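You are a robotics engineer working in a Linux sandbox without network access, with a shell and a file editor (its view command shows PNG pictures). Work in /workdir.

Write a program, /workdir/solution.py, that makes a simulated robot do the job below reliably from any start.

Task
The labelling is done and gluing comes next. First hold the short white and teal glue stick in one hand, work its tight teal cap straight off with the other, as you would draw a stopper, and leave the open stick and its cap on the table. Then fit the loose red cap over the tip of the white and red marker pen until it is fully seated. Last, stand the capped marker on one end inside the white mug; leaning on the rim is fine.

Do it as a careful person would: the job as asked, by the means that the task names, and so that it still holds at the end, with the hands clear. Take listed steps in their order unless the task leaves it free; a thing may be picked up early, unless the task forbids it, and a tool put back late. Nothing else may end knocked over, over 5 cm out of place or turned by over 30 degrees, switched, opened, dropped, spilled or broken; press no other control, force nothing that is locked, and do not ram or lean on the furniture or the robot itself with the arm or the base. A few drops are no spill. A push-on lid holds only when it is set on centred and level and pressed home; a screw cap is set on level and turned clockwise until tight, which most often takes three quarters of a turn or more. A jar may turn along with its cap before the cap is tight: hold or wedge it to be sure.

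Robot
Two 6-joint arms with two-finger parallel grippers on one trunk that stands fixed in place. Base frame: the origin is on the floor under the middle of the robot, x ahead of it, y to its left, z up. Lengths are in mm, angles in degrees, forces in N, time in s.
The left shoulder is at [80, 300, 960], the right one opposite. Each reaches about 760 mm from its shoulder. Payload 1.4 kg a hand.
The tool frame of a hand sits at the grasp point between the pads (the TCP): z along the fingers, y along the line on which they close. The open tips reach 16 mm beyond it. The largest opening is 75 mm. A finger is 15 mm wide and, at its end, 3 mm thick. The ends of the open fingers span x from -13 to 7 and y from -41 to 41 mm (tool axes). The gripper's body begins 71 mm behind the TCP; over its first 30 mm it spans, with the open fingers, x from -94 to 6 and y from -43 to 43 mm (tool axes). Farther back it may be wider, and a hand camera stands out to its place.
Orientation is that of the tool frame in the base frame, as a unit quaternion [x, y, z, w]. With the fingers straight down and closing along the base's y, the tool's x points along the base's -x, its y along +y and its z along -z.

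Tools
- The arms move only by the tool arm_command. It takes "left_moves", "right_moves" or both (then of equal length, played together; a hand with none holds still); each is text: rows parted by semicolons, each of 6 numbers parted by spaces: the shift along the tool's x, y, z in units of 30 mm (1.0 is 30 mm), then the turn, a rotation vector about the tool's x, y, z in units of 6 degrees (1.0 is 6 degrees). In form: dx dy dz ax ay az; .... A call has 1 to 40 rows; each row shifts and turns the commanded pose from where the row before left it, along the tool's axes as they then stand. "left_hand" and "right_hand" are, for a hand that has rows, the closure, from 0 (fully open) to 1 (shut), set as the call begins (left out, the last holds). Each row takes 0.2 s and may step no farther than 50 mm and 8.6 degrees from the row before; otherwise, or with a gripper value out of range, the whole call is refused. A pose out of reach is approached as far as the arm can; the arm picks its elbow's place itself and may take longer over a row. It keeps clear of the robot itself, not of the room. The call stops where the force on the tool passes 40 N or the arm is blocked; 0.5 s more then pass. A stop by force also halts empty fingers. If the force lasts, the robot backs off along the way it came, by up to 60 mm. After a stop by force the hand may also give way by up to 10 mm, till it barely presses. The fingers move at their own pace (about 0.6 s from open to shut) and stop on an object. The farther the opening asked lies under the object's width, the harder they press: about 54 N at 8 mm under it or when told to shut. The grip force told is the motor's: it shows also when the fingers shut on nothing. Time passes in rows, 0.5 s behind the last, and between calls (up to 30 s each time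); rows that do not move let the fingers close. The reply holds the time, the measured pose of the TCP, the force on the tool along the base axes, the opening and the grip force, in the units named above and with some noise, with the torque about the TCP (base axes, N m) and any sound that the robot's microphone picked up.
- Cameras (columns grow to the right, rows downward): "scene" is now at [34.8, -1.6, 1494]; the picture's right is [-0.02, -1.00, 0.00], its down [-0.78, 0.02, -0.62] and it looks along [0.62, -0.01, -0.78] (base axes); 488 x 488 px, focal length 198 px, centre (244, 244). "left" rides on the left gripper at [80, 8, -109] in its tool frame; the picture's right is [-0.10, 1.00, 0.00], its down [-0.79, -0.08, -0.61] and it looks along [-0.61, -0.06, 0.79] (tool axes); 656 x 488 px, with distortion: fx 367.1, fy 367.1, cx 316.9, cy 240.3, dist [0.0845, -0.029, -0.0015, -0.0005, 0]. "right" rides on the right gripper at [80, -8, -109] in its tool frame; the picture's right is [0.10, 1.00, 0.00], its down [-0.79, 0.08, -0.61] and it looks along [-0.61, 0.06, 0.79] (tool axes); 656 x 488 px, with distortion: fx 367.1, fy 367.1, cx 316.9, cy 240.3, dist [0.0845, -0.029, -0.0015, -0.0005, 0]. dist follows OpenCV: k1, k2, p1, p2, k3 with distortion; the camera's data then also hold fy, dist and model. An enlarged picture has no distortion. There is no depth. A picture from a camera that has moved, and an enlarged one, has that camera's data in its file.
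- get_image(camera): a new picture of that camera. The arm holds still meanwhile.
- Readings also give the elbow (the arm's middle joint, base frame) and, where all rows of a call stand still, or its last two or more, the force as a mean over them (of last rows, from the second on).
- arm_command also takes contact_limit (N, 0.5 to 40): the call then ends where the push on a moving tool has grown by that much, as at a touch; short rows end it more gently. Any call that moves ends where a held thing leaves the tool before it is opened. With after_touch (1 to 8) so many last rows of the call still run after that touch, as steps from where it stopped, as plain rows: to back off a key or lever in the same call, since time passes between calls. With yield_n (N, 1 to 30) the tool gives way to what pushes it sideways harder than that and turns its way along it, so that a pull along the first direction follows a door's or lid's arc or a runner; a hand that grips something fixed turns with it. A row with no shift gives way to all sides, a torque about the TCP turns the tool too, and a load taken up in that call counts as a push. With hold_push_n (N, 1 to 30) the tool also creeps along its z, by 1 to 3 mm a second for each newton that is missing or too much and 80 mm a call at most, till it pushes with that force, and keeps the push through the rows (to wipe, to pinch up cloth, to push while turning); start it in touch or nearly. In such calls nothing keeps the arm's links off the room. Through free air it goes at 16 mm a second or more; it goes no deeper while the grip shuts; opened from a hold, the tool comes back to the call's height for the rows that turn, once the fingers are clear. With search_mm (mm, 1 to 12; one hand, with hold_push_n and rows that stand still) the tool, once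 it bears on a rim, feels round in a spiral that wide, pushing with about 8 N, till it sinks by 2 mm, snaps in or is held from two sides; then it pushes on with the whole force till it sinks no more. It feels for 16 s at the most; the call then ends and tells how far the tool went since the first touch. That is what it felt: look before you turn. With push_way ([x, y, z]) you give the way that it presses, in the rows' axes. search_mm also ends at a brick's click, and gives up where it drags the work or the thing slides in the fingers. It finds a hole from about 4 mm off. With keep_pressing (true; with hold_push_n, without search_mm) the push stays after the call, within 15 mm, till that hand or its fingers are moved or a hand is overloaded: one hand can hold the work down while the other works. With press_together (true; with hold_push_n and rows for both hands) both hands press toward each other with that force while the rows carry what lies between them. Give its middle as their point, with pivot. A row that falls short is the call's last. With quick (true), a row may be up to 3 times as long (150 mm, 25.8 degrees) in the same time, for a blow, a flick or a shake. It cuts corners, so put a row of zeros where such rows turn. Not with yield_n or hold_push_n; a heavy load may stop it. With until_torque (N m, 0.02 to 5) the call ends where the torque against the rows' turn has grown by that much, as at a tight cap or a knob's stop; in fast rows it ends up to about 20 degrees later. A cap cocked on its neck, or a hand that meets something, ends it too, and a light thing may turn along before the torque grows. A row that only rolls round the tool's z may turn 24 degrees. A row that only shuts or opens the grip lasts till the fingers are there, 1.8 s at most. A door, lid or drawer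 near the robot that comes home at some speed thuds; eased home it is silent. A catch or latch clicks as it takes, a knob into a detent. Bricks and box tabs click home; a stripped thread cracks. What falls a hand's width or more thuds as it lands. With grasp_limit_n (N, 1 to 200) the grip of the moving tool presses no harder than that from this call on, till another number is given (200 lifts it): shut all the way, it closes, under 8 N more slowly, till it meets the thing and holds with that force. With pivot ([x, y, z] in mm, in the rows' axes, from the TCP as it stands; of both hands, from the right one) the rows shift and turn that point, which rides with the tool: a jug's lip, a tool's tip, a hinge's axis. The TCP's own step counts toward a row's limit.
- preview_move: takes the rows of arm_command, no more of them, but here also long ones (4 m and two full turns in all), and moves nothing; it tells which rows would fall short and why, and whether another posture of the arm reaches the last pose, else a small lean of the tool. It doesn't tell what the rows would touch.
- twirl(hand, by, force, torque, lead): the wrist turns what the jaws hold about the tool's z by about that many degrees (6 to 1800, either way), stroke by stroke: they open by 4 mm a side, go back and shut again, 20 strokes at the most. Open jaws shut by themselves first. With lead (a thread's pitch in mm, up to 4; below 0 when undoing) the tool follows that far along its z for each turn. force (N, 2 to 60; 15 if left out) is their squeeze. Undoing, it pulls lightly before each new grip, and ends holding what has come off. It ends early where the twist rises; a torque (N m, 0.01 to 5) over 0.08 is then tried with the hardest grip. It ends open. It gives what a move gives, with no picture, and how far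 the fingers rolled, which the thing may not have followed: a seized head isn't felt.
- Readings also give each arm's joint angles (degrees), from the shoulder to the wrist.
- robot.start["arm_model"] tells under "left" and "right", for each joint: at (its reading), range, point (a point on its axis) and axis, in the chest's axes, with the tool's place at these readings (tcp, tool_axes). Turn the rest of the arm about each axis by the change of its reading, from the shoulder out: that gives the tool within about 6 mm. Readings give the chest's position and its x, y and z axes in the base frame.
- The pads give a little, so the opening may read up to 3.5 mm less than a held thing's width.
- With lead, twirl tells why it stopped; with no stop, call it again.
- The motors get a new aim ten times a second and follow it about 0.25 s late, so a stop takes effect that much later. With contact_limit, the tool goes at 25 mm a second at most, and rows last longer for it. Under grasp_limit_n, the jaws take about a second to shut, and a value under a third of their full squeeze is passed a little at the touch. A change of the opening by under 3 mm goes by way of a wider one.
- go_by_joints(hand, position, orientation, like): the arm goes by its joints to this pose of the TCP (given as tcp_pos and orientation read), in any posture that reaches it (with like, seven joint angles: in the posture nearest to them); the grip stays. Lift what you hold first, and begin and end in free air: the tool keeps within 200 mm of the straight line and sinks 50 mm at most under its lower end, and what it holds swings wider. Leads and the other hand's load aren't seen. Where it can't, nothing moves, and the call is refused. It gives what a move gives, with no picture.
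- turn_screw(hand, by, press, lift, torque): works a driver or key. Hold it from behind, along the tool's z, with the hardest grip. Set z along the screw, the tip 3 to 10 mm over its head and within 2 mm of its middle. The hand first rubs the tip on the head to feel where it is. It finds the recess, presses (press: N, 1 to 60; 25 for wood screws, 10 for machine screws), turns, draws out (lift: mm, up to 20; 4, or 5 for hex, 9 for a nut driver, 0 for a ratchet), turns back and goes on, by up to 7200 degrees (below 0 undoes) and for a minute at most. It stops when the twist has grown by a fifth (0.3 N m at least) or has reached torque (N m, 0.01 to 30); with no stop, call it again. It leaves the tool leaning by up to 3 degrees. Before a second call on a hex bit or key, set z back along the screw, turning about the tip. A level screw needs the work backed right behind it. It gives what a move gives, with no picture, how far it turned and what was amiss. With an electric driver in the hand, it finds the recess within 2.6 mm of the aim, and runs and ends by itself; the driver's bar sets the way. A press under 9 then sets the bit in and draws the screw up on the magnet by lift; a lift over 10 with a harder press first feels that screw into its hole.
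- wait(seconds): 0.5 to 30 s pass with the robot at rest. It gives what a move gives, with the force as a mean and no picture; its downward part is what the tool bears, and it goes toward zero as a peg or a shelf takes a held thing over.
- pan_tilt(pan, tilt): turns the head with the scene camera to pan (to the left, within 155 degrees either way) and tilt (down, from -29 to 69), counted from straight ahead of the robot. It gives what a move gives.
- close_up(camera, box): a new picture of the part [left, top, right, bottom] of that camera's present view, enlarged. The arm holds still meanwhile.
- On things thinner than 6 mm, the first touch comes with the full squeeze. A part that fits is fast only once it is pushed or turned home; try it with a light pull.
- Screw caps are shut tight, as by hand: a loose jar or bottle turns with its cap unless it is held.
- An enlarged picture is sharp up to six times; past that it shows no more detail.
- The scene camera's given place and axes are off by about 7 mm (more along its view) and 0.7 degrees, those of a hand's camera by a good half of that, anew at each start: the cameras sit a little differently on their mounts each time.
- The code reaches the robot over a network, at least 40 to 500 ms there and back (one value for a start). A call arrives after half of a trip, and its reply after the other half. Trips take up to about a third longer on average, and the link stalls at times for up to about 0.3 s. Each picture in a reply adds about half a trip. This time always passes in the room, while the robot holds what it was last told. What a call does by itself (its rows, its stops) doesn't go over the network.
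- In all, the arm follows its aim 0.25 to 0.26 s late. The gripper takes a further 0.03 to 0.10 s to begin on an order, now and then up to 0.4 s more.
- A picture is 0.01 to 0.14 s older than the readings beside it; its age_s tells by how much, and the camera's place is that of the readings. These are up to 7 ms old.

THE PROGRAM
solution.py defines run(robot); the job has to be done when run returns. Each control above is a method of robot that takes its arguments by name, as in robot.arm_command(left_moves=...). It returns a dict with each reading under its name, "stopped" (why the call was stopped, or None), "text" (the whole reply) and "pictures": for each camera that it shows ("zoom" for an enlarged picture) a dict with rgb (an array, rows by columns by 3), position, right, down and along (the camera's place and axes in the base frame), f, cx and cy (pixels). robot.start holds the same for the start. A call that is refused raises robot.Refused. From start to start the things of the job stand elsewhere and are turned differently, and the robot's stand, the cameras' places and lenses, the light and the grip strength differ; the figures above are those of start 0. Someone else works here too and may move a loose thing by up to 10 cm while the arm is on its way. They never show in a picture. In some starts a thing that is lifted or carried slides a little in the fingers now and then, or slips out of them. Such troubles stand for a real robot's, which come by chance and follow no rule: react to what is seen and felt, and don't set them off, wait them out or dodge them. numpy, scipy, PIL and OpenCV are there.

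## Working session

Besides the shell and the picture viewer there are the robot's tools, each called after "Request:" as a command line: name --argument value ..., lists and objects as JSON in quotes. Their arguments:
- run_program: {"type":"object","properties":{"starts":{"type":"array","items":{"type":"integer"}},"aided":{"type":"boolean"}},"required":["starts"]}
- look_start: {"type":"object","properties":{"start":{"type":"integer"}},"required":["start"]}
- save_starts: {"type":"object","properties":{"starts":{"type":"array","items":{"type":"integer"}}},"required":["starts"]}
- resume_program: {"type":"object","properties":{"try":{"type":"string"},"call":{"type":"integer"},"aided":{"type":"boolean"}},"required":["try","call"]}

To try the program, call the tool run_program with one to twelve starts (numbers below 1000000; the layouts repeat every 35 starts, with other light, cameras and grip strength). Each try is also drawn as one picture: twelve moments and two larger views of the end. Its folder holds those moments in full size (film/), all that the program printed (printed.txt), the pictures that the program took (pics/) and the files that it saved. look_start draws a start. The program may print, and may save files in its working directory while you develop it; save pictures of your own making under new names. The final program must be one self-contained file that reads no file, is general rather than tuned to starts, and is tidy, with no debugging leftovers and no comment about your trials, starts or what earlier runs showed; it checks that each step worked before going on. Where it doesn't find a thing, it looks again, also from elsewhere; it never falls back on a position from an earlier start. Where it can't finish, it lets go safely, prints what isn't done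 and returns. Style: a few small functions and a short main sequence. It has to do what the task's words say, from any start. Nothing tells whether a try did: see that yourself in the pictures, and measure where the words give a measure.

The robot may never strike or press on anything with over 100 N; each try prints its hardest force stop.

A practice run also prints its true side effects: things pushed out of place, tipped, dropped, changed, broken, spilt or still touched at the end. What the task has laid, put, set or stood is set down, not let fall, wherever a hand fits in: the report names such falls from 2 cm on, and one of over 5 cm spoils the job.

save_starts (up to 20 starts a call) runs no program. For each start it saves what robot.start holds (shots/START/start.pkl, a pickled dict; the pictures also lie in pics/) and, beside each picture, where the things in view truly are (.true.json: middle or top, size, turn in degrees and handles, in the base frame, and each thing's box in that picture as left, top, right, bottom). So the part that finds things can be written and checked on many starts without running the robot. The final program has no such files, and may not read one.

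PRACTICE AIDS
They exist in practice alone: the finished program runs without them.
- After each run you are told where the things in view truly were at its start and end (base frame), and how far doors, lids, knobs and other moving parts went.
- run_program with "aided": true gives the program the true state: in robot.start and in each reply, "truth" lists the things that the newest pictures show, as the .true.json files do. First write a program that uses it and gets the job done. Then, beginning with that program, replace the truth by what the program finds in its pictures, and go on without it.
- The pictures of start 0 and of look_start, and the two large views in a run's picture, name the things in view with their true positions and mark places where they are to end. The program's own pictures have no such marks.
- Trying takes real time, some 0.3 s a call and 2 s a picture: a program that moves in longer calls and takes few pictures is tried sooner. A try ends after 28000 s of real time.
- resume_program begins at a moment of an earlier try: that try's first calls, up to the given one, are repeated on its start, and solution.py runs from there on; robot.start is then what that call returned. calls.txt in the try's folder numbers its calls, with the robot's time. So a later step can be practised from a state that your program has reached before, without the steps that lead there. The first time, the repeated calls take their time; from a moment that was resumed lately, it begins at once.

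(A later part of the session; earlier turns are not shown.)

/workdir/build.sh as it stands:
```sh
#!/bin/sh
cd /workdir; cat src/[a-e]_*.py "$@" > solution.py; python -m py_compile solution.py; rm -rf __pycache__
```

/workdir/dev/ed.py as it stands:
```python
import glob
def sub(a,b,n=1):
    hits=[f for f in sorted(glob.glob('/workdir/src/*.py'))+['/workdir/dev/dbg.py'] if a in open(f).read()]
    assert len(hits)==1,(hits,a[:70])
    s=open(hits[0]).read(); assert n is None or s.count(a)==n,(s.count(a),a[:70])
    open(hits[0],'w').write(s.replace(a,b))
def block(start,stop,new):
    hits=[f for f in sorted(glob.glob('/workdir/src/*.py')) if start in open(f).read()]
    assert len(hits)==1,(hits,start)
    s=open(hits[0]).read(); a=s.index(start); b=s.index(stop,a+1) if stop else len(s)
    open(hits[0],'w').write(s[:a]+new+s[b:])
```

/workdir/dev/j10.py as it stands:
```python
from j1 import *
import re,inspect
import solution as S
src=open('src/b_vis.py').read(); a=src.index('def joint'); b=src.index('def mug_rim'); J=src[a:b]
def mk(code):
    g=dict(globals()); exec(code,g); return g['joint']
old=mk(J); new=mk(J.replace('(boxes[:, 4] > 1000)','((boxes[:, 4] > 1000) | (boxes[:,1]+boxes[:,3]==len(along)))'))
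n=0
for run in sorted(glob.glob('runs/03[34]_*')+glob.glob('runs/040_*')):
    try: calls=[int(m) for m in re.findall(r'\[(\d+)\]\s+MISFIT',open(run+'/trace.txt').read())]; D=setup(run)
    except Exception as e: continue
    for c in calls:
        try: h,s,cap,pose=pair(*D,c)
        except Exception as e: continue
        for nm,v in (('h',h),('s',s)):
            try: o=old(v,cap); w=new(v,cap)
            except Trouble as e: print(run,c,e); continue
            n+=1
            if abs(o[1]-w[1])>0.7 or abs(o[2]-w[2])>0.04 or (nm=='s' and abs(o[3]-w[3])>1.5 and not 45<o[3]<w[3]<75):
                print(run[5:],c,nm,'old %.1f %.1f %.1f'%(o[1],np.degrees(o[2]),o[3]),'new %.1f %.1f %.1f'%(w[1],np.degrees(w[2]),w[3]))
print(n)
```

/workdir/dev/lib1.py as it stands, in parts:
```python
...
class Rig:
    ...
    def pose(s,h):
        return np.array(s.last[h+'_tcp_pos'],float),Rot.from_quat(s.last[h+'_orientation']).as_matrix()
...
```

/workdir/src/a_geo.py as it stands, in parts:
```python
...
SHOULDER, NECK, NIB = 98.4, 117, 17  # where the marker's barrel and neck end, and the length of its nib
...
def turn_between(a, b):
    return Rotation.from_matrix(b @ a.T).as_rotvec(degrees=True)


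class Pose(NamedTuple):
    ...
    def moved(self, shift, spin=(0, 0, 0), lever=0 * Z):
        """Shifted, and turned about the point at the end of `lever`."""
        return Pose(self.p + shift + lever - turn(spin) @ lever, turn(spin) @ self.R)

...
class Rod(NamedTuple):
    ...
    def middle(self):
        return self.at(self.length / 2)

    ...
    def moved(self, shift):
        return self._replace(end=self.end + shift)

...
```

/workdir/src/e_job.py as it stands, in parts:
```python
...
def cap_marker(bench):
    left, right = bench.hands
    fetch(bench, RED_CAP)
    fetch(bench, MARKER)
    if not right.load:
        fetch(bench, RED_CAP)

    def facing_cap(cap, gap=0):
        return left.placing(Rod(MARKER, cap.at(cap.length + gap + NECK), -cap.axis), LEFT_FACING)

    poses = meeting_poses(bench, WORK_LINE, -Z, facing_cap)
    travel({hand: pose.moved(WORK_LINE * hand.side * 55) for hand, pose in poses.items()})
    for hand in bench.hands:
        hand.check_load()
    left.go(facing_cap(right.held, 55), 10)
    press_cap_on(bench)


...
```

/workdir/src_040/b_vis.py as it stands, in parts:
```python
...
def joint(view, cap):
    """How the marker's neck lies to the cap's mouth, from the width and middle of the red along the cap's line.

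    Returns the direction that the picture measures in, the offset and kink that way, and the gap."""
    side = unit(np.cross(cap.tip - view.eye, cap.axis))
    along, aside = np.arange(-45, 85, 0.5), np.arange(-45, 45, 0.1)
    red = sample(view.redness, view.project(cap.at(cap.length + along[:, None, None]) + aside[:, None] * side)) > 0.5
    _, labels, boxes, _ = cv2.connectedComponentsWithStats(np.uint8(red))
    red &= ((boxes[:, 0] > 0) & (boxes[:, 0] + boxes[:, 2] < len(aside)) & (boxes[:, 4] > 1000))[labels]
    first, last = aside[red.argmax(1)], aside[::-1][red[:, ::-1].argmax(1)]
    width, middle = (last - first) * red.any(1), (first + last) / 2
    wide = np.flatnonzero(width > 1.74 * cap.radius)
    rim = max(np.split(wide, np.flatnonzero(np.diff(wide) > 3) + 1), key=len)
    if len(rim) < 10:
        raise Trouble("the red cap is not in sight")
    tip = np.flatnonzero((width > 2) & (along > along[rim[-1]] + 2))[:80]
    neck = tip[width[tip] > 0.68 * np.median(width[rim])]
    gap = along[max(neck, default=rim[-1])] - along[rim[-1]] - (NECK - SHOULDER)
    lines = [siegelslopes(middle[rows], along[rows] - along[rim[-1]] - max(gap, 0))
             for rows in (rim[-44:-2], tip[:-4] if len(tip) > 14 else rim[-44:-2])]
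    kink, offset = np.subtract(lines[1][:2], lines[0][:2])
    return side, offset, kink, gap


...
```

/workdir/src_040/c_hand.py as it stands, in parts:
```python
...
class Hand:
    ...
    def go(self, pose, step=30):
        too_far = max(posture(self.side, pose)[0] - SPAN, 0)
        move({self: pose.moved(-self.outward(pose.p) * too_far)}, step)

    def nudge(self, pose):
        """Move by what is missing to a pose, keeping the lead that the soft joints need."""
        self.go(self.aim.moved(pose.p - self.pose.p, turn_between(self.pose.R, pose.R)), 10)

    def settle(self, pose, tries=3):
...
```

```bash
cd /workdir && export PYTHONPATH=$PYTHONPATH:dev && cp src/b_vis.py /tmp/b_old.py && python - <<'E'
from ed import *
sub("np.arange(-45, 85, 0.5), np.arange(-45, 45, 0.1)","np.arange(-45, 100, 0.5), np.arange(-45, 45, 0.1)")
sub('''    tip = np.flatnonzero((width > 2) & (along > along[rim[-1]] + 2))[:80]
    neck = tip[width[tip] > 0.68 * np.median(width[rim])]
    gap = along[max(neck, default=rim[-1])] - along[rim[-1]] - (NECK - SHOULDER)
    lines = [siegelslopes(middle[rows], along[rows] - along[rim[-1]] - max(gap, 0))
''','''    along -= along[rim[-1]]
    tip = np.flatnonzero((width > 2) & (along > 2) & (along < 80))[:80]
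    neck = tip[width[tip] > 0.68 * np.median(width[rim])]
    gap = along[max(neck, default=rim[-1])] - (NECK - SHOULDER)
    lines = [siegelslopes(middle[rows], along[rows] - max(gap, 0))
''')
sub("left.go(facing_cap(right.held, 55), 10)","left.go(facing_cap(right.held, 48), 10)")
E
sed -i "s#^old=mk.*#o=open('/tmp/b_old.py').read(); old=mk(o[o.index('def joint'):o.index('def mug_rim')]); new=mk(J)#" dev/j10.py && timeout 550 python dev/j10.py | tail -40; dev/tr.sh 040_start140 14 40 'mv r|fit|EXTRA|PRINT' | cut -c1-220
```

```text
033_start115 197 s old -0.2 -1.3 63.9 new -0.2 -1.3 60.9
033_start119 167 s old -3.2 4.0 66.4 new -3.6 4.0 60.9
033_start122 181 s old 4.7 1.4 66.4 new 4.5 1.3 60.9
033_start122 236 s old 1.3 0.0 65.9 new 1.3 -0.0 60.9
033_start122 528 s old 4.8 1.3 64.4 new 4.7 1.2 60.9
033_start122 635 h old -13.5 3.7 61.9 new -16.9 3.2 -18.6
033_start122 635 s old -0.1 -1.4 67.4 new 0.0 -1.5 60.9
034_start119 171 s old -1.8 4.5 65.9 new -2.2 4.5 60.9
034_start131 170 s old -8.1 -2.5 64.9 new -8.0 -2.5 60.9
040_start139 172 s old -8.9 4.0 64.9 new -9.2 4.0 60.9
040_start146 174 s old 3.7 0.0 -18.6 new 3.5 -0.9 60.9
040_start146 185 s old 6.6 -1.1 -18.6 new 5.3 -1.6 60.9
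674
[14] fit glue stick share 0.93 OK end [ 433.18 -188.8 759.97] axis [-0.003,1.0,-0.006]
[15] fit glue stick share 0.95 OK end [ 434.93 -191.15 756.21] axis [0.03,0.997,-0.071]
[16] mv r travel<take<fetch at [433.1,-180.7,895.2] lead [2.2,1.0,-0.2] [-0.3,0.4,-0.0] F [-5.3,0.3,0.8] gap 45.0 marg 25
[17] mv r travel<take<fetch at [436.9,-180.3,841.2] lead [-1.6,0.6,-4.3] [-0.3,0.8,0.0] F [0.1,-0.1,1.4] gap 45.0 marg 25
[19] fit glue stick share 0.95 OK end [ 429.85 -189.02 757.36] axis [0.016,1.0,-0.019]
[20] mv r nudge<settle<close_in at [430.7,-178.1,798.4] lead [-2.2,0.8,-3.9] [0.6,0.3,0.2] F [-0.1,1.4,1.0] gap 45.0 marg 26
[22] fit glue stick share 0.96 OK end [ 430. -189.69 755.78] axis [0.017,1.0,-0.003]
[23] mv r nudge<settle<close_in at [431.1,-179.1,770.5] lead [-3.1,1.2,-4.2] [0.5,0.6,0.3] F [-0.4,0.7,1.9] gap 45.0 marg 27
[25] fit glue stick share 0.92 OK end [ 429.75 -188.91 753.81] axis [0.017,1.0,0.02]
[26] EXTRA {'stopped': 'stopped in row 2 (right hand): the force on the tool passed its limit at 40 N (the readings are from after the stop); the commanded pose is n
[26] mv r nudge<settle<close_in at [428.0,-178.2,763.6] lead [-1.1,1.5,-7.2] [0.5,0.2,0.1] F [0.4,0.0,0.4] gap 45.0 marg 27
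[26] PRINT Trouble: a move ended early: stopped in row 2 (right hand): the force on the tool passed its limit at 40 N (the readings are from after the stop); the com
[27] EXTRA {'stops so far': '1,the hardest at 40 N'}
[28] EXTRA {'stops so far': '1,the hardest at 40 N'}
[28] mv r recover<works at [428.0,-178.5,763.5] lead [-0.1,0.3,0.0] [0.0,0.0,0.0] F [0.7,0.1,0.0] gap 45.0 marg 27
[29] EXTRA {'stops so far': '1,the hardest at 40 N'}
[30] EXTRA {'stops so far': '1,the hardest at 40 N'}
[31] EXTRA {'stops so far': '1,the hardest at 40 N'}
[32] EXTRA {'stops so far': '1,the hardest at 40 N'}
[33] EXTRA {'stops so far': '1,the hardest at 40 N'}
[33] mv r travel<park<survey at [423.7,-177.6,888.3] lead [4.2,-0.6,6.7] [-0.0,-0.8,0.0] F [0.4,-0.5,-3.1] gap 45.0 marg 27
[34] EXTRA {'stops so far': '1,the hardest at 40 N'}
[34] mv r travel<park<survey at [437.8,-388.3,920.7] lead [2.2,-1.7,-0.7] [0.6,-0.3,0.3] F [-2.5,2.5,-0.7] gap 45.0 marg 33
[35] fit glue stick share 0.93 OK end [ 433.34 -188.83 759.82] axis [-0.005,1.0,-0.007]
[36] fit glue stick share 0.95 OK end [ 434.76 -191.1 756.43] axis [0.03,0.997,-0.072]
[37] EXTRA {'stops so far': '1,the hardest at 40 N'}
[37] mv r travel<take<fetch at [432.7,-179.7,897.1] lead [2.4,0.0,-2.1] [-0.2,0.4,-0.2] F [-3.7,-0.1,-0.3] gap 45.0 marg 25
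[38] EXTRA {'stops so far': '1,the hardest at 40 N'}
[38] mv r travel<take<fetch at [437.3,-179.8,841.6] lead [-2.2,0.1,-4.5] [-0.2,0.7,-0.2] F [-0.4,-1.0,1.0] gap 45.0 marg 25
[39] EXTRA {'stops so far': '1,the hardest at 40 N'}
[40] fit glue stick share 0.96 OK end [ 430.09 -188.98 757.29] axis [0.016,1.0,-0.018]
```

```bash
cd /workdir && export PYTHONPATH=$PYTHONPATH:dev && python - <<'E'
from ed import *
sub('''        """Move by what is missing to a pose, keeping the lead that the soft joints need."""
        self.go(self.aim.moved(pose.p - self.pose.p, turn_between(self.pose.R, pose.R)), 10)
''','''        """Move gently by what is missing to a pose, keeping the lead that the soft joints need."""
        shift = pose.p - self.pose.p
        self.go(self.aim.moved(shift, turn_between(self.pose.R, pose.R)), np.clip(norm(shift) / 4, 3, 10))
''')
E
./build.sh dev/dbg.py && python -c "import solution" && awk 'length>120' src/*.py; echo ok
```

```text
ok
```

Request:
run_program --starts '[147,148,149,150,151,152,153,154,155,156,157,158]'

```text
start 147: the program ran to its end; ended at 525 s after 461 calls; force stops 0; side effects: none; picture: runs/041_start147/film.png
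truly, at the start (base frame, mm): glue stick middle [530.0, -91.0, 760.0], turned 0.0 degrees; marker pen middle [531.0, 53.0, 758.0], turned 0.0 degrees; mug middle [748.0, -15.0, 797.0], turned -103.0 degrees; glue stick cap middle [530.0, -124.0, 760.0], turned 0.0 degrees; rechargeable cell middle [679.0, 360.0, 760.0], turned -90.0 degrees; rechargeable cell middle [713.0, 360.0, 760.0], turned 90.0 degrees; marker pen cap middle [610.0, 40.0, 771.0], turned -90.0 degrees; obstacle block middle [710.0, -152.0, 795.0], turned 0.0 degrees; cell tray middle [730.0, 360.0, 755.0], turned -90.0 degrees; rechargeable cell middle [747.0, 360.0, 760.0], turned -90.0 degrees; left robot wheel middle [671.0, -544.0, 779.0], turned to -0.0 degrees (shut 0.0, open 360.0); rechargeable cell middle [781.0, 360.0, 760.0], turned 90.0 degrees; wheeled robot middle [690.0, -597.0, 814.0], turned -140.0 degrees
truly, at the end (base frame, mm): glue stick middle [444.0, 42.0, 760.0], turned -1.0 degrees; marker pen middle [399.0, 179.0, 759.0], turned -1.0 degrees; mug middle [748.0, -15.0, 797.0], turned -103.0 degrees; marker pen cap middle [409.0, -127.0, 771.0], turned -95.0 degrees; glue stick cap middle [527.0, -110.0, 761.0], turned -4.0 degrees; rechargeable cell middle [679.0, 360.0, 760.0], turned -90.0 degrees; scale tare button middle [669.0, 510.0, 769.0], slid to -0.0 (shut 0.0, open 2.0); obstacle block middle [710.0, -152.0, 795.0], turned 0.0 degrees; rechargeable cell middle [713.0, 360.0, 760.0], turned 90.0 degrees; cell tray middle [730.0, 360.0, 755.0], turned -90.0 degrees; rechargeable cell middle [747.0, 360.0, 760.0], turned -90.0 degrees; rechargeable cell middle [781.0, 360.0, 760.0], turned 90.0 degrees; scale middle [755.0, 565.0, 759.0], turned -90.0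 degrees
truly, parts that move: left robot wheel turns from 0 (shut) to 360 (open) degrees: -0 at the start, -0 to -0 on the way, -0 at the end; scale tare button slides from 0 (shut) to 2 (open) mm: -0 at the start, -0 to -0 on the way, -0 at the end
[200] Trouble: the red cap is not in sight
[229] Trouble: the red cap is not in sight
[270] Trouble: the red cap is not in sight
[322] Trouble: the red cap is not in sight
[365] Trouble: the red cap is not in sight
[410] Trouble: the red cap is not in sight
[461] Not done: cap the marker; stand the marker in the mug

start 148: the program ran to its end; ended at 359 s after 251 calls; force stops 0; side effects: none; picture: runs/041_start148/film.png
truly, at the start (base frame, mm): glue stick middle [480.0, -141.0, 760.0], turned 0.0 degrees; marker pen middle [481.0, 3.0, 758.0], turned 0.0 degrees; mug middle [716.0, 48.0, 797.0], turned -175.0 degrees; glue stick cap middle [480.0, -174.0, 760.0], turned 0.0 degrees; rechargeable cell middle [629.0, 310.0, 760.0], turned -90.0 degrees; rechargeable cell middle [663.0, 310.0, 760.0], turned 90.0 degrees; obstacle block middle [660.0, -202.0, 795.0], turned 0.0 degrees; cell tray middle [680.0, 310.0, 755.0], turned -90.0 degrees; rechargeable cell middle [697.0, 310.0, 760.0], turned -90.0 degrees; marker pen cap middle [560.0, -10.0, 771.0], turned -90.0 degrees; rechargeable cell middle [731.0, 310.0, 760.0], turned 90.0 degrees; left robot wheel middle [621.0, -594.0, 779.0], turned to -0.0 degrees (shut 0.0, open 360.0); scale middle [705.0, 515.0, 759.0], turned -90.0 degrees; wheeled robot middle [640.0, -647.0, 814.0], turned -140.0 degrees; blue usb stick middle [799.0, -186.0, 754.0], turned -174.0 degrees
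truly, at the end (base frame, mm): glue stick middle [407.0, 63.0, 761.0], turned 178.0 degrees; marker pen middle [717.0, 52.0, 826.0], turned -110.0 degrees; mug middle [714.0, 47.0, 797.0], turned 179.0 degrees; rechargeable cell middle [629.0, 310.0, 760.0], turned -90.0 degrees; rechargeable cell middle [663.0, 310.0, 760.0], turned 90.0 degrees; glue stick cap middle [486.0, -142.0, 760.0], turned -1.0 degrees; cell tray middle [680.0, 310.0, 755.0], turned -90.0 degrees; rechargeable cell middle [697.0, 310.0, 760.0], turned -90.0 degrees; obstacle block middle [660.0, -202.0, 795.0], turned 0.0 degrees; scale middle [705.0, 515.0, 759.0], turned -90.0 degrees; wheeled robot middle [640.0, -647.0, 814.0], turned -140.0 degrees; rechargeable cell middle [731.0, 310.0, 760.0], turned 90.0 degrees; blue usb stick middle [799.0, -186.0, 754.0], turned -174.0 degrees
truly, parts that move: left robot wheel turns from 0 (shut) to 360 (open) degrees: -0 at the start, -0 to -0 on the way, -0 at the end; scale tare button slides from 0 (shut) to 2 (open) mm: -0 at the start, -0 to -0 on the way, -0 at the end; test button slides from 0 (shut) to 2 (open) mm: -0 at the start, -0 to -0 on the way, -0 at the end; cell tester bay spring contact slides from 0 (shut) to 4 (open) mm: -0 at the start, -0 to -0 on the way, -0 at the end
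[251] Done.

start 149: the program ran to its end; ended at 413 s after 300 calls; force stops 0; side effects: none; picture: runs/041_start149/film.png
truly, at the start (base frame, mm): glue stick middle [480.0, 9.0, 760.0], turned 0.0 degrees; marker pen middle [481.0, 153.0, 758.0], turned 0.0 degrees; mug middle [697.0, 148.0, 797.0], turned 89.0 degrees; marker pen cap middle [560.0, 140.0, 771.0], turned -90.0 degrees; glue stick cap middle [480.0, -24.0, 760.0], turned 0.0 degrees; wheeled robot middle [640.0, -497.0, 814.0], turned -140.0 degrees; robot power switch middle [656.0, -507.0, 846.0], slid to 7.0 (shut 0.0, open 7.0); cell tray middle [680.0, 460.0, 755.0], turned -90.0 degrees; obstacle block middle [660.0, -52.0, 795.0], turned 0.0 degrees
truly, at the end (base frame, mm): glue stick middle [406.0, 66.0, 761.0], turned 0.0 degrees; marker pen middle [711.0, 129.0, 830.0], turned -94.0 degrees; mug middle [697.0, 148.0, 797.0], turned 90.0 degrees; left robot wheel middle [621.0, -444.0, 779.0], turned to -0.0 degrees (shut 0.0, open 360.0); wheeled robot middle [640.0, -497.0, 814.0], turned -140.0 degrees; rechargeable cell middle [629.0, 460.0, 760.0], turned -90.0 degrees; rechargeable cell middle [663.0, 460.0, 760.0], turned 90.0 degrees; cell tray middle [680.0, 460.0, 755.0], turned -90.0 degrees; rechargeable cell middle [697.0, 460.0, 760.0], turned -90.0 degrees; rechargeable cell middle [731.0, 460.0, 760.0], turned 90.0 degrees; glue stick cap middle [484.0, -38.0, 761.0], turned 0.0 degrees; marker pen cap middle [711.0, 129.0, 778.0], turned 175.0 degrees; scale middle [705.0, 665.0, 759.0], turned -90.0 degrees; obstacle block middle [660.0, -52.0, 795.0], turned 0.0 degrees
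truly, parts that move: robot power switch slides from 0 (shut) to 7 (open) mm: 7 at the start, 7 to 7 on the way, 7 at the end; left robot wheel turns from 0 (shut) to 360 (open) degrees: -0 at the start, -0 to -0 on the way, -0 at the end; cell tester bay spring contact slides from 0 (shut) to 4 (open) mm: -0 at the start, -0 to -0 on the way, -0 at the end; test button slides from 0 (shut) to 2 (open) mm: -0 at the start, -0 to -0 on the way, -0 at the end; scale tare button slides from 0 (shut) to 2 (open) mm: -0 at the start, -0 to -0 on the way, -0 at the end; right charger bay spring contact slides from 0 (shut) to 4 (open) mm: -0 at the start, -0 to -0 on the way, -0 at the end
[300] Done.

start 150: the program ran to its end; ended at 349 s after 257 calls; force stops 0; side effects: none; picture: runs/041_start150/film.png
truly, at the start (base frame, mm): glue stick middle [480.0, -91.0, 760.0], turned 0.0 degrees; marker pen middle [481.0, 53.0, 758.0], turned 0.0 degrees; mug middle [694.0, 144.0, 797.0], turned 164.0 degrees; glue stick cap middle [480.0, -124.0, 760.0], turned 0.0 degrees; rechargeable cell middle [629.0, 360.0, 760.0], turned -90.0 degrees; rechargeable cell middle [663.0, 360.0, 760.0], turned 90.0 degrees; obstacle block middle [660.0, -152.0, 795.0], turned 0.0 degrees; cell tray middle [680.0, 360.0, 755.0], turned -90.0 degrees; marker pen cap middle [560.0, 40.0, 771.0], turned -90.0 degrees; rechargeable cell middle [697.0, 360.0, 760.0], turned -90.0 degrees; left robot wheel middle [621.0, -544.0, 779.0], turned to -0.0 degrees (shut 0.0, open 360.0); rechargeable cell middle [731.0, 360.0, 760.0], turned 90.0 degrees; wheeled robot middle [640.0, -597.0, 814.0], turned -140.0 degrees; scale middle [705.0, 565.0, 759.0],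 turned -90.0 degrees
truly, at the end (base frame, mm): glue stick middle [421.0, 46.0, 761.0], turned 1.0 degrees; marker pen middle [695.0, 143.0, 826.0], turned -105.0 degrees; mug middle [694.0, 144.0, 797.0], turned 162.0 degrees; rechargeable cell middle [629.0, 360.0, 760.0], turned -90.0 degrees; left robot wheel middle [621.0, -544.0, 779.0], turned to -0.0 degrees (shut 0.0, open 360.0); rechargeable cell middle [663.0, 360.0, 760.0], turned 90.0 degrees; cell tray middle [680.0, 360.0, 755.0], turned -90.0 degrees; rechargeable cell middle [697.0, 360.0, 760.0], turned -90.0 degrees; wheeled robot middle [640.0, -597.0, 814.0], turned -140.0 degrees; rechargeable cell middle [731.0, 360.0, 760.0], turned 90.0 degrees; glue stick cap middle [504.0, -98.0, 760.0], turned -3.0 degrees; obstacle block middle [660.0, -152.0, 795.0], turned 0.0 degrees; scale middle [705.0, 565.0, 759.0], turned -90.0 degrees; marker pen cap middle [718.0, 137.0, 779.0], turned 156.0 degrees; test button middle [851.0, 331.0, 768.0], slid to -0.0 (shut 0.0, open 2.0)
truly, parts that move: left robot wheel turns from 0 (shut) to 360 (open) degrees: -0 at the start, -0 to -0 on the way, -0 at the end; scale tare button slides from 0 (shut) to 2 (open) mm: -0 at the start, -0 to -0 on the way, -0 at the end; test button slides from 0 (shut) to 2 (open) mm: -0 at the start, -0 to -0 on the way, -0 at the end; cell tester bay spring contact slides from 0 (shut) to 4 (open) mm: -0 at the start, -0 to -0 on the way, -0 at the end
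[257] Done.

start 151: the program ran to its end; ended at 324 s after 242 calls; force stops 0; side effects: none; picture: runs/041_start151/film.png
truly, at the start (base frame, mm): glue stick middle [380.0, -91.0, 760.0], turned 0.0 degrees; marker pen middle [381.0, 53.0, 758.0], turned 0.0 degrees; mug middle [645.0, -6.0, 797.0], turned -70.0 degrees; rechargeable cell middle [529.0, 360.0, 760.0], turned -90.0 degrees; rechargeable cell middle [563.0, 360.0, 760.0], turned 90.0 degrees; glue stick cap middle [380.0, -124.0, 760.0], turned 0.0 degrees; cell tray middle [580.0, 360.0, 755.0], turned -90.0 degrees; obstacle block middle [560.0, -152.0, 795.0], turned 0.0 degrees; rechargeable cell middle [597.0, 360.0, 760.0], turned -90.0 degrees; scale tare button middle [519.0, 510.0, 769.0], slid to -0.0 (shut 0.0, open 2.0); rechargeable cell middle [631.0, 360.0, 760.0], turned 90.0 degrees; left robot wheel middle [521.0, -544.0, 779.0], turned to -0.0 degrees (shut 0.0, open 360.0); marker pen cap middle [460.0, 40.0, 771.0], turned -90.0 degrees; wheeled robot middle [540.0, -597.0, 814.0], turned -140.0 degrees; scale middle [605.0, 565.0, 759.0], turned -90.0 degrees; blue usb stick middle [699.0, -136.0, 754.0], turned -174.0 degrees
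truly, at the end (base frame, mm): glue stick middle [304.0, 72.0, 760.0], turned -4.0 degrees; marker pen middle [621.0, 8.0, 827.0], turned -103.0 degrees; mug middle [645.0, -6.0, 797.0], turned -70.0 degrees; rechargeable cell middle [529.0, 360.0, 760.0], turned -90.0 degrees; rechargeable cell middle [563.0, 360.0, 760.0], turned 90.0 degrees; cell tray middle [580.0, 360.0, 755.0], turned -90.0 degrees; left robot wheel middle [521.0, -544.0, 779.0], turned to -0.0 degrees (shut 0.0, open 360.0); rechargeable cell middle [597.0, 360.0, 760.0], turned -90.0 degrees; rechargeable cell middle [631.0, 360.0, 760.0], turned 90.0 degrees; wheeled robot middle [540.0, -597.0, 814.0], turned -140.0 degrees; scale middle [605.0, 565.0, 759.0], turned -90.0 degrees; obstacle block middle [560.0, -152.0, 795.0], turned 0.0 degrees; glue stick cap middle [384.0, -96.0, 761.0], turned 0.0 degrees; cell tester middle [768.0, 345.0, 764.0], turned -84.0 degrees; blue usb stick middle [699.0, -136.0, 754.0], turned -174.0 degrees; cross screwdriver middle [815.0, 475.0, 765.0], turned -10.0 degrees
truly, parts that move: scale tare button slides from 0 (shut) to 2 (open) mm: -0 at the start, -0 to -0 on the way, -0 at the end; left robot wheel turns from 0 (shut) to 360 (open) degrees: -0 at the start, -0 to -0 on the way, -0 at the end; cell tester bay spring contact slides from 0 (shut) to 4 (open) mm: -0 at the start, -0 to -0 on the way, -0 at the end; test button slides from 0 (shut) to 2 (open) mm: -0 at the start, -0 to -0 on the way, -0 at the end; trackpad slides from 0 (shut) to 1 (open) mm: -0 at the start, -0 to -0 on the way, -0 at the end; right charger bay spring contact slides from 0 (shut) to 4 (open) mm: -0 at the start, -0 to -0 on the way, -0 at the end; left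 charger bay spring contact slides from 0 (shut) to 4 (open) mm: -0 at the start, -0 to -0 on the way, -0 at the end
[242] Done.

start 152: the program ran to its end; ended at 447 s after 304 calls; force stops 0; side effects: none; picture: runs/041_start152/film.png
truly, at the start (base frame, mm): glue stick middle [380.0, -141.0, 760.0], turned 0.0 degrees; marker pen middle [381.0, 3.0, 758.0], turned 0.0 degrees; mug middle [685.0, -42.0, 797.0], turned 84.0 degrees; glue stick cap middle [380.0, -174.0, 760.0], turned 0.0 degrees; rechargeable cell middle [529.0, 310.0, 760.0], turned -90.0 degrees; marker pen cap middle [460.0, -10.0, 771.0], turned -90.0 degrees; scale tare button middle [519.0, 460.0, 769.0], slid to -0.0 (shut 0.0, open 2.0); rechargeable cell middle [563.0, 310.0, 760.0], turned 90.0 degrees; cell tray middle [580.0, 310.0, 755.0], turned -90.0 degrees; rechargeable cell middle [597.0, 310.0, 760.0], turned -90.0 degrees; obstacle block middle [560.0, -202.0, 795.0], turned 0.0 degrees; rechargeable cell middle [631.0, 310.0, 760.0], turned 90.0 degrees; wire offcut middle [621.0, 400.0, 751.0], turned -70.0 degrees
truly, at the end (base frame, mm): glue stick middle [325.0, 77.0, 760.0], turned -1.0 degrees; marker pen middle [667.0, -55.0, 826.0], turned -153.0 degrees; mug middle [685.0, -43.0, 797.0], turned 83.0 degrees; rechargeable cell middle [529.0, 310.0, 760.0], turned -90.0 degrees; rechargeable cell middle [563.0, 310.0, 760.0], turned 90.0 degrees; cell tray middle [580.0, 310.0, 755.0], turned -90.0 degrees; rechargeable cell middle [597.0, 310.0, 760.0], turned -90.0 degrees; obstacle block middle [560.0, -202.0, 795.0], turned 0.0 degrees; scale middle [605.0, 515.0, 759.0], turned -90.0 degrees; rechargeable cell middle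 [631.0, 310.0, 760.0], turned 90.0 degrees; wheeled robot middle [540.0, -647.0, 814.0], turned -140.0 degrees; glue stick cap middle [381.0, -134.0, 760.0], turned 1.0 degrees; blue usb stick middle [699.0, -186.0, 754.0], turned -174.0 degrees; cell tester middle [768.0, 295.0, 764.0], turned -84.0 degrees; cross screwdriver middle [815.0, 425.0, 765.0], turned -10.0 degrees; red usb stick middle [759.0, -181.0, 754.0], turned -174.0 degrees
truly, parts that move: scale tare button slides from 0 (shut) to 2 (open) mm: -0 at the start, -0 to -0 on the way, -0 at the end; left robot wheel turns from 0 (shut) to 360 (open) degrees: -0 at the start, -0 to -0 on the way, -0 at the end; robot power switch slides from 0 (shut) to 7 (open) mm: 7 at the start, 7 to 7 on the way, 7 at the end; cell tester bay spring contact slides from 0 (shut) to 4 (open) mm: -0 at the start, -0 to -0 on the way, -0 at the end; test button slides from 0 (shut) to 2 (open) mm: -0 at the start, -0 to -0 on the way, -0 at the end; right charger bay spring contact slides from 0 (shut) to 4 (open) mm: -0 at the start, -0 to -0 on the way, -0 at the end
[198] Trouble: the cap and the marker's tip do not come into line
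[304] Done.

start 153: the program ran to its end; ended at 421 s after 328 calls; force stops 0; side effects: none; picture: runs/041_start153/film.png
truly, at the start (base frame, mm): glue stick middle [480.0, 9.0, 760.0], turned 0.0 degrees; marker pen middle [481.0, 153.0, 758.0], turned 0.0 degrees; mug middle [812.0, 198.0, 797.0], turned -175.0 degrees; left robot wheel middle [621.0, -444.0, 779.0], turned to -0.0 degrees (shut 0.0, open 360.0); glue stick cap middle [480.0, -24.0, 760.0], turned 0.0 degrees; wheeled robot middle [640.0, -497.0, 814.0], turned -140.0 degrees; obstacle block middle [660.0, -52.0, 795.0], turned 0.0 degrees; marker pen cap middle [560.0, 140.0, 771.0], turned -90.0 degrees
truly, at the end (base frame, mm): glue stick middle [401.0, 55.0, 761.0], turned 0.0 degrees; marker pen middle [818.0, 212.0, 826.0], turned -70.0 degrees; mug middle [813.0, 199.0, 797.0], turned -175.0 degrees; left robot wheel middle [621.0, -444.0, 779.0], turned to -0.0 degrees (shut 0.0, open 360.0); wheeled robot middle [640.0, -497.0, 814.0], turned -140.0 degrees; rechargeable cell middle [629.0, 460.0, 760.0], turned -90.0 degrees; rechargeable cell middle [663.0, 460.0, 760.0], turned 90.0 degrees; cell tray middle [680.0, 460.0, 755.0], turned -90.0 degrees; rechargeable cell middle [697.0, 460.0, 760.0], turned -90.0 degrees; rechargeable cell middle [731.0, 460.0, 760.0], turned 90.0 degrees; glue stick cap middle [484.0, -47.0, 760.0], turned -1.0 degrees; obstacle block middle [660.0, -52.0, 795.0], turned 0.0 degrees; scale middle [705.0, 665.0, 759.0], turned -90.0 degrees
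truly, parts that move: left robot wheel turns from 0 (shut) to 360 (open) degrees: -0 at the start, -0 to -0 on the way, -0 at the end; cell tester bay spring contact slides from 0 (shut) to 4 (open) mm: -0 at the start, -0 to -0 on the way, -0 at the end; scale tare button slides from 0 (shut) to 2 (open) mm: -0 at the start, -0 to -0 on the way, -0 at the end; test button slides from 0 (shut) to 2 (open) mm: -0 at the start, -0 to -0 on the way, -0 at the end; right charger bay spring contact slides from 0 (shut) to 4 (open) mm: -0 at the start, -0 to -0 on the way, -0 at the end; left charger bay spring contact slides from 0 (shut) to 4 (open) mm: -0 at the start, -0 to -0 on the way, -0 at the end; servo tester switch slides from 0 (shut) to 9 (open) mm: 0 at the start, 0 to 0 on the way, 0 at the end
[328] Done.

start 154: the program ran to its end; ended at 406 s after 265 calls; force stops 0; side effects: none; picture: runs/041_start154/film.png
truly, at the start (base frame, mm): glue stick middle [430.0, 9.0, 760.0], turned 0.0 degrees; marker pen middle [431.0, 153.0, 758.0], turned 0.0 degrees; mug middle [621.0, 103.0, 797.0], turned 113.0 degrees; left robot wheel middle [571.0, -444.0, 779.0], turned to -0.0 degrees (shut 0.0, open 360.0); wheeled robot middle [590.0, -497.0, 814.0], turned -140.0 degrees; glue stick cap middle [430.0, -24.0, 760.0], turned 0.0 degrees; robot power switch middle [606.0, -507.0, 846.0], slid to 7.0 (shut 0.0, open 7.0); obstacle block middle [610.0, -52.0, 795.0], turned 0.0 degrees; marker pen cap middle [510.0, 140.0, 771.0], turned -90.0 degrees
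truly, at the end (base frame, mm): glue stick middle [345.0, 87.0, 761.0], turned 2.0 degrees; marker pen middle [649.0, 74.0, 830.0], turned -82.0 degrees; mug middle [621.0, 103.0, 797.0], turned 113.0 degrees; left robot wheel middle [571.0, -444.0, 779.0], turned to -0.0 degrees (shut 0.0, open 360.0); wheeled robot middle [590.0, -497.0, 814.0], turned -140.0 degrees; rechargeable cell middle [613.0, 460.0, 760.0], turned 90.0 degrees; cell tray middle [630.0, 460.0, 755.0], turned -90.0 degrees; rechargeable cell middle [647.0, 460.0, 760.0], turned -90.0 degrees; rechargeable cell middle [681.0, 460.0, 760.0], turned 90.0 degrees; glue stick cap middle [417.0, -54.0, 760.0], turned 1.0 degrees; marker pen cap middle [643.0, 80.0, 779.0], turned 160.0 degrees; scale middle [655.0, 665.0, 759.0], turned -90.0 degrees; obstacle block middle [610.0, -52.0, 795.0], turned 0.0 degrees; cell tester middle [818.0, 445.0, 764.0], turned -84.0 degrees
truly, parts that move: left robot wheel turns from 0 (shut) to 360 (open) degrees: -0 at the start, -0 to -0 on the way, -0 at the end; robot power switch slides from 0 (shut) to 7 (open) mm: 7 at the start, 7 to 7 on the way, 7 at the end; scale tare button slides from 0 (shut) to 2 (open) mm: -0 at the start, -0 to -0 on the way, -0 at the end; cell tester bay spring contact slides from 0 (shut) to 4 (open) mm: -0 at the start, -0 to -0 on the way, -0 at the end; test button slides from 0 (shut) to 2 (open) mm: -0 at the start, -0 to -0 on the way, -0 at the end
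[265] Done.

start 155: the program ran to its end; ended at 363 s after 254 calls; force stops 0; side effects: none; picture: runs/041_start155/film.png
truly, at the start (base frame, mm): glue stick middle [430.0, -41.0, 760.0], turned 0.0 degrees; marker pen middle [431.0, 103.0, 758.0], turned 0.0 degrees; mug middle [676.0, 182.0, 797.0], turned 41.0 degrees; glue stick cap middle [430.0, -74.0, 760.0], turned 0.0 degrees; left robot wheel middle [571.0, -494.0, 779.0], turned to -0.0 degrees (shut 0.0, open 360.0); obstacle block middle [610.0, -102.0, 795.0], turned 0.0 degrees; wheeled robot middle [590.0, -547.0, 814.0], turned -140.0 degrees; marker pen cap middle [510.0, 90.0, 771.0], turned -90.0 degrees; blue usb stick middle [749.0, -86.0, 754.0], turned -174.0 degrees
truly, at the end (base frame, mm): glue stick middle [362.0, 83.0, 761.0], turned 0.0 degrees; marker pen middle [680.0, 169.0, 830.0], turned -92.0 degrees; mug middle [676.0, 182.0, 797.0], turned 41.0 degrees; rechargeable cell middle [579.0, 410.0, 760.0], turned -90.0 degrees; left robot wheel middle [571.0, -494.0, 779.0], turned to -0.0 degrees (shut 0.0, open 360.0); rechargeable cell middle [613.0, 410.0, 760.0], turned 90.0 degrees; wheeled robot middle [590.0, -547.0, 814.0], turned -140.0 degrees; cell tray middle [630.0, 410.0, 755.0], turned -90.0 degrees; rechargeable cell middle [647.0, 410.0, 760.0], turned -90.0 degrees; rechargeable cell middle [681.0, 410.0, 760.0], turned 90.0 degrees; scale middle [655.0, 615.0, 759.0], turned -90.0 degrees; obstacle block middle [610.0, -102.0, 795.0], turned 0.0 degrees; marker pen cap middle [680.0, 169.0, 778.0], turned 171.0 degrees; glue stick cap middle [444.0, -61.0, 760.0], turned -1.0 degrees; test button middle [801.0, 381.0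, 768.0], slid to -0.0 (shut 0.0, open 2.0); cell tester middle [818.0, 395.0, 764.0], turned -84.0 degrees
truly, parts that move: left robot wheel turns from 0 (shut) to 360 (open) degrees: -0 at the start, -0 to -0 on the way, -0 at the end; scale tare button slides from 0 (shut) to 2 (open) mm: -0 at the start, -0 to -0 on the way, -0 at the end; test button slides from 0 (shut) to 2 (open) mm: -0 at the start, -0 to -0 on the way, -0 at the end; cell tester bay spring contact slides from 0 (shut) to 4 (open) mm: -0 at the start, -0 to -0 on the way, -0 at the end; right charger bay spring contact slides from 0 (shut) to 4 (open) mm: -0 at the start, -0 to -0 on the way, -0 at the end; left charger bay spring contact slides from 0 (shut) to 4 (open) mm: -0 at the start, -0 to -0 on the way, -0 at the end
[254] Done.

start 156: the program ran to its end; ended at 348 s after 267 calls; force stops 0; side effects: none; picture: runs/041_start156/film.png
truly, at the start (base frame, mm): glue stick middle [480.0, -191.0, 760.0], turned 0.0 degrees; marker pen middle [481.0, -47.0, 758.0], turned 0.0 degrees; mug middle [744.0, 5.0, 797.0], turned 162.0 degrees; glue stick cap middle [480.0, -224.0, 760.0], turned 0.0 degrees; rechargeable cell middle [629.0, 260.0, 760.0], turned -90.0 degrees; obstacle block middle [660.0, -252.0, 795.0], turned 0.0 degrees; rechargeable cell middle [663.0, 260.0, 760.0], turned 90.0 degrees; marker pen cap middle [560.0, -60.0, 771.0], turned -90.0 degrees; cell tray middle [680.0, 260.0, 755.0], turned -90.0 degrees; rechargeable cell middle [697.0, 260.0, 760.0], turned -90.0 degrees; rechargeable cell middle [731.0, 260.0, 760.0], turned 90.0 degrees; scale middle [705.0, 465.0, 759.0], turned -90.0 degrees; blue usb stick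 middle [799.0, -236.0, 754.0], turned -174.0 degrees
truly, at the end (base frame, mm): glue stick middle [439.0, 45.0, 761.0], turned -2.0 degrees; marker pen middle [759.0, 0.0, 823.0], turned -111.0 degrees; mug middle [754.0, 2.0, 797.0], turned 157.0 degrees; glue stick cap middle [484.0, -204.0, 760.0], turned -2.0 degrees; rechargeable cell middle [629.0, 260.0, 760.0], turned -90.0 degrees; obstacle block middle [660.0, -252.0, 795.0], turned 0.0 degrees; rechargeable cell middle [663.0, 260.0, 760.0], turned 90.0 degrees; cell tray middle [680.0, 260.0, 755.0], turned -90.0 degrees; scale middle [705.0, 465.0, 759.0], turned -90.0 degrees; rechargeable cell middle [697.0, 260.0, 760.0], turned -90.0 degrees; left robot wheel middle [621.0, -644.0, 779.0], turned to -0.0 degrees (shut 0.0, open 360.0); rechargeable cell middle [731.0, 260.0, 760.0], turned 90.0 degrees; wheeled robot middle [640.0, -697.0, 814.0], turned -140.0 degrees; blue usb stick middle [799.0, -236.0, 754.0], turned -174.0 degrees
truly, parts that move: left robot wheel turns from 0 (shut) to 360 (open) degrees: -0 at the start, -0 to -0 on the way, -0 at the end; scale tare button slides from 0 (shut) to 2 (open) mm: -0 at the start, -0 to -0 on the way, -0 at the end; test button slides from 0 (shut) to 2 (open) mm: -0 at the start, -0 to -0 on the way, -0 at the end; cell tester bay spring contact slides from 0 (shut) to 4 (open) mm: -0 at the start, -0 to -0 on the way, -0 at the end
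[226] Trouble: the marker does not show over the mug
[267] Done.

start 157: the program ran to its end; ended at 340 s after 256 calls; force stops 0; side effects: none; picture: runs/041_start157/film.png
truly, at the start (base frame, mm): glue stick middle [430.0, -41.0, 760.0], turned 0.0 degrees; marker pen middle [431.0, 103.0, 758.0], turned 0.0 degrees; mug middle [724.0, 164.0, 797.0], turned -91.0 degrees; glue stick cap middle [430.0, -74.0, 760.0], turned 0.0 degrees; marker pen cap middle [510.0, 90.0, 771.0], turned -90.0 degrees; left robot wheel middle [571.0, -494.0, 779.0], turned to -0.0 degrees (shut 0.0, open 360.0); cell tray middle [630.0, 410.0, 755.0], turned -90.0 degrees; obstacle block middle [610.0, -102.0, 795.0], turned 0.0 degrees; wheeled robot middle [590.0, -547.0, 814.0], turned -140.0 degrees; rechargeable cell middle [681.0, 410.0, 760.0], turned 90.0 degrees; scale tare button middle [569.0, 560.0, 769.0], slid to -0.0 (shut 0.0, open 2.0); scale middle [655.0, 615.0, 759.0], turned -90.0 degrees; blue usb stick middle [749.0, -86.0, 754.0], turned -174.0 degrees
truly, at the end (base frame, mm): glue stick middle [366.0, 77.0, 760.0], turned 2.0 degrees; marker pen middle [706.0, 186.0, 826.0], turned -85.0 degrees; mug middle [723.0, 164.0, 797.0], turned -91.0 degrees; rechargeable cell middle [579.0, 410.0, 760.0], turned -90.0 degrees; left robot wheel middle [571.0, -494.0, 779.0], turned to -0.0 degrees (shut 0.0, open 360.0); rechargeable cell middle [613.0, 410.0, 760.0], turned 90.0 degrees; wheeled robot middle [590.0, -547.0, 814.0], turned -140.0 degrees; cell tray middle [630.0, 410.0, 755.0], turned -90.0 degrees; rechargeable cell middle [647.0, 410.0, 760.0], turned -90.0 degrees; rechargeable cell middle [681.0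, 410.0, 760.0], turned 90.0 degrees; scale middle [655.0, 615.0, 759.0], turned -90.0 degrees; obstacle block middle [610.0, -102.0, 795.0], turned 0.0 degrees; glue stick cap middle [425.0, -63.0, 761.0], turned 2.0 degrees; marker pen cap middle [728.0, 181.0, 779.0], turned -176.0 degrees; test button middle [801.0, 381.0, 768.0], slid to -0.0 (shut 0.0, open 2.0); cell tester middle [818.0, 395.0, 764.0], turned -84.0 degrees
truly, parts that move: left robot wheel turns from 0 (shut) to 360 (open) degrees: -0 at the start, -0 to -0 on the way, -0 at the end; scale tare button slides from 0 (shut) to 2 (open) mm: -0 at the start, -0 to -0 on the way, -0 at the end; test button slides from 0 (shut) to 2 (open) mm: -0 at the start, -0 to -0 on the way, -0 at the end; cell tester bay spring contact slides from 0 (shut) to 4 (open) mm: -0 at the start, -0 to -0 on the way, -0 at the end; right charger bay spring contact slides from 0 (shut) to 4 (open) mm: -0 at the start, -0 to -0 on the way, -0 at the end; left charger bay spring contact slides from 0 (shut) to 4 (open) mm: -0 at the start, -0 to -0 on the way, -0 at the end
[256] Done.

start 158: the program ran to its end; ended at 376 s after 289 calls; force stops 0; side effects: none; picture: runs/041_start158/film.png
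truly, at the start (base frame, mm): glue stick middle [480.0, -41.0, 760.0], turned 0.0 degrees; marker pen middle [481.0, 103.0, 758.0], turned 0.0 degrees; mug middle [678.0, 77.0, 797.0], turned 80.0 degrees; glue stick cap middle [480.0, -74.0, 760.0], turned 0.0 degrees; left robot wheel middle [621.0, -494.0, 779.0], turned to -0.0 degrees (shut 0.0, open 360.0); obstacle block middle [660.0, -102.0, 795.0], turned 0.0 degrees; wheeled robot middle [640.0, -547.0, 814.0], turned -140.0 degrees; marker pen cap middle [560.0, 90.0, 771.0], turned -90.0 degrees
truly, at the end (base frame, mm): glue stick middle [441.0, 41.0, 760.0], turned -3.0 degrees; marker pen middle [700.0, 56.0, 830.0], turned -101.0 degrees; mug middle [678.0, 77.0, 797.0], turned 80.0 degrees; rechargeable cell middle [629.0, 410.0, 760.0], turned -90.0 degrees; left robot wheel middle [621.0, -494.0, 779.0], turned to -0.0 degrees (shut 0.0, open 360.0); rechargeable cell middle [663.0, 410.0, 760.0], turned 90.0 degrees; wheeled robot middle [640.0, -547.0, 814.0], turned -140.0 degrees; cell tray middle [680.0, 410.0, 755.0], turned -90.0 degrees; rechargeable cell middle [697.0, 410.0, 760.0], turned -90.0 degrees; rechargeable cell middle [731.0, 410.0, 760.0], turned 90.0 degrees; obstacle block middle [660.0, -102.0, 795.0], turned 0.0 degrees; glue stick cap middle [498.0, -40.0, 761.0], turned 0.0 degrees; scale middle [705.0, 615.0, 759.0], turned -90.0 degrees; marker pen cap middle [700.0, 56.0, 778.0], turned 175.0 degrees
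truly, parts that move: left robot wheel turns from 0 (shut) to 360 (open) degrees: -0 at the start, -0 to -0 on the way, -0 at the end; scale tare button slides from 0 (shut) to 2 (open) mm: -0 at the start, -0 to -0 on the way, -0 at the end; test button slides from 0 (shut) to 2 (open) mm: -0 at the start, -0 to -0 on the way, -0 at the end
[289] Done.
```

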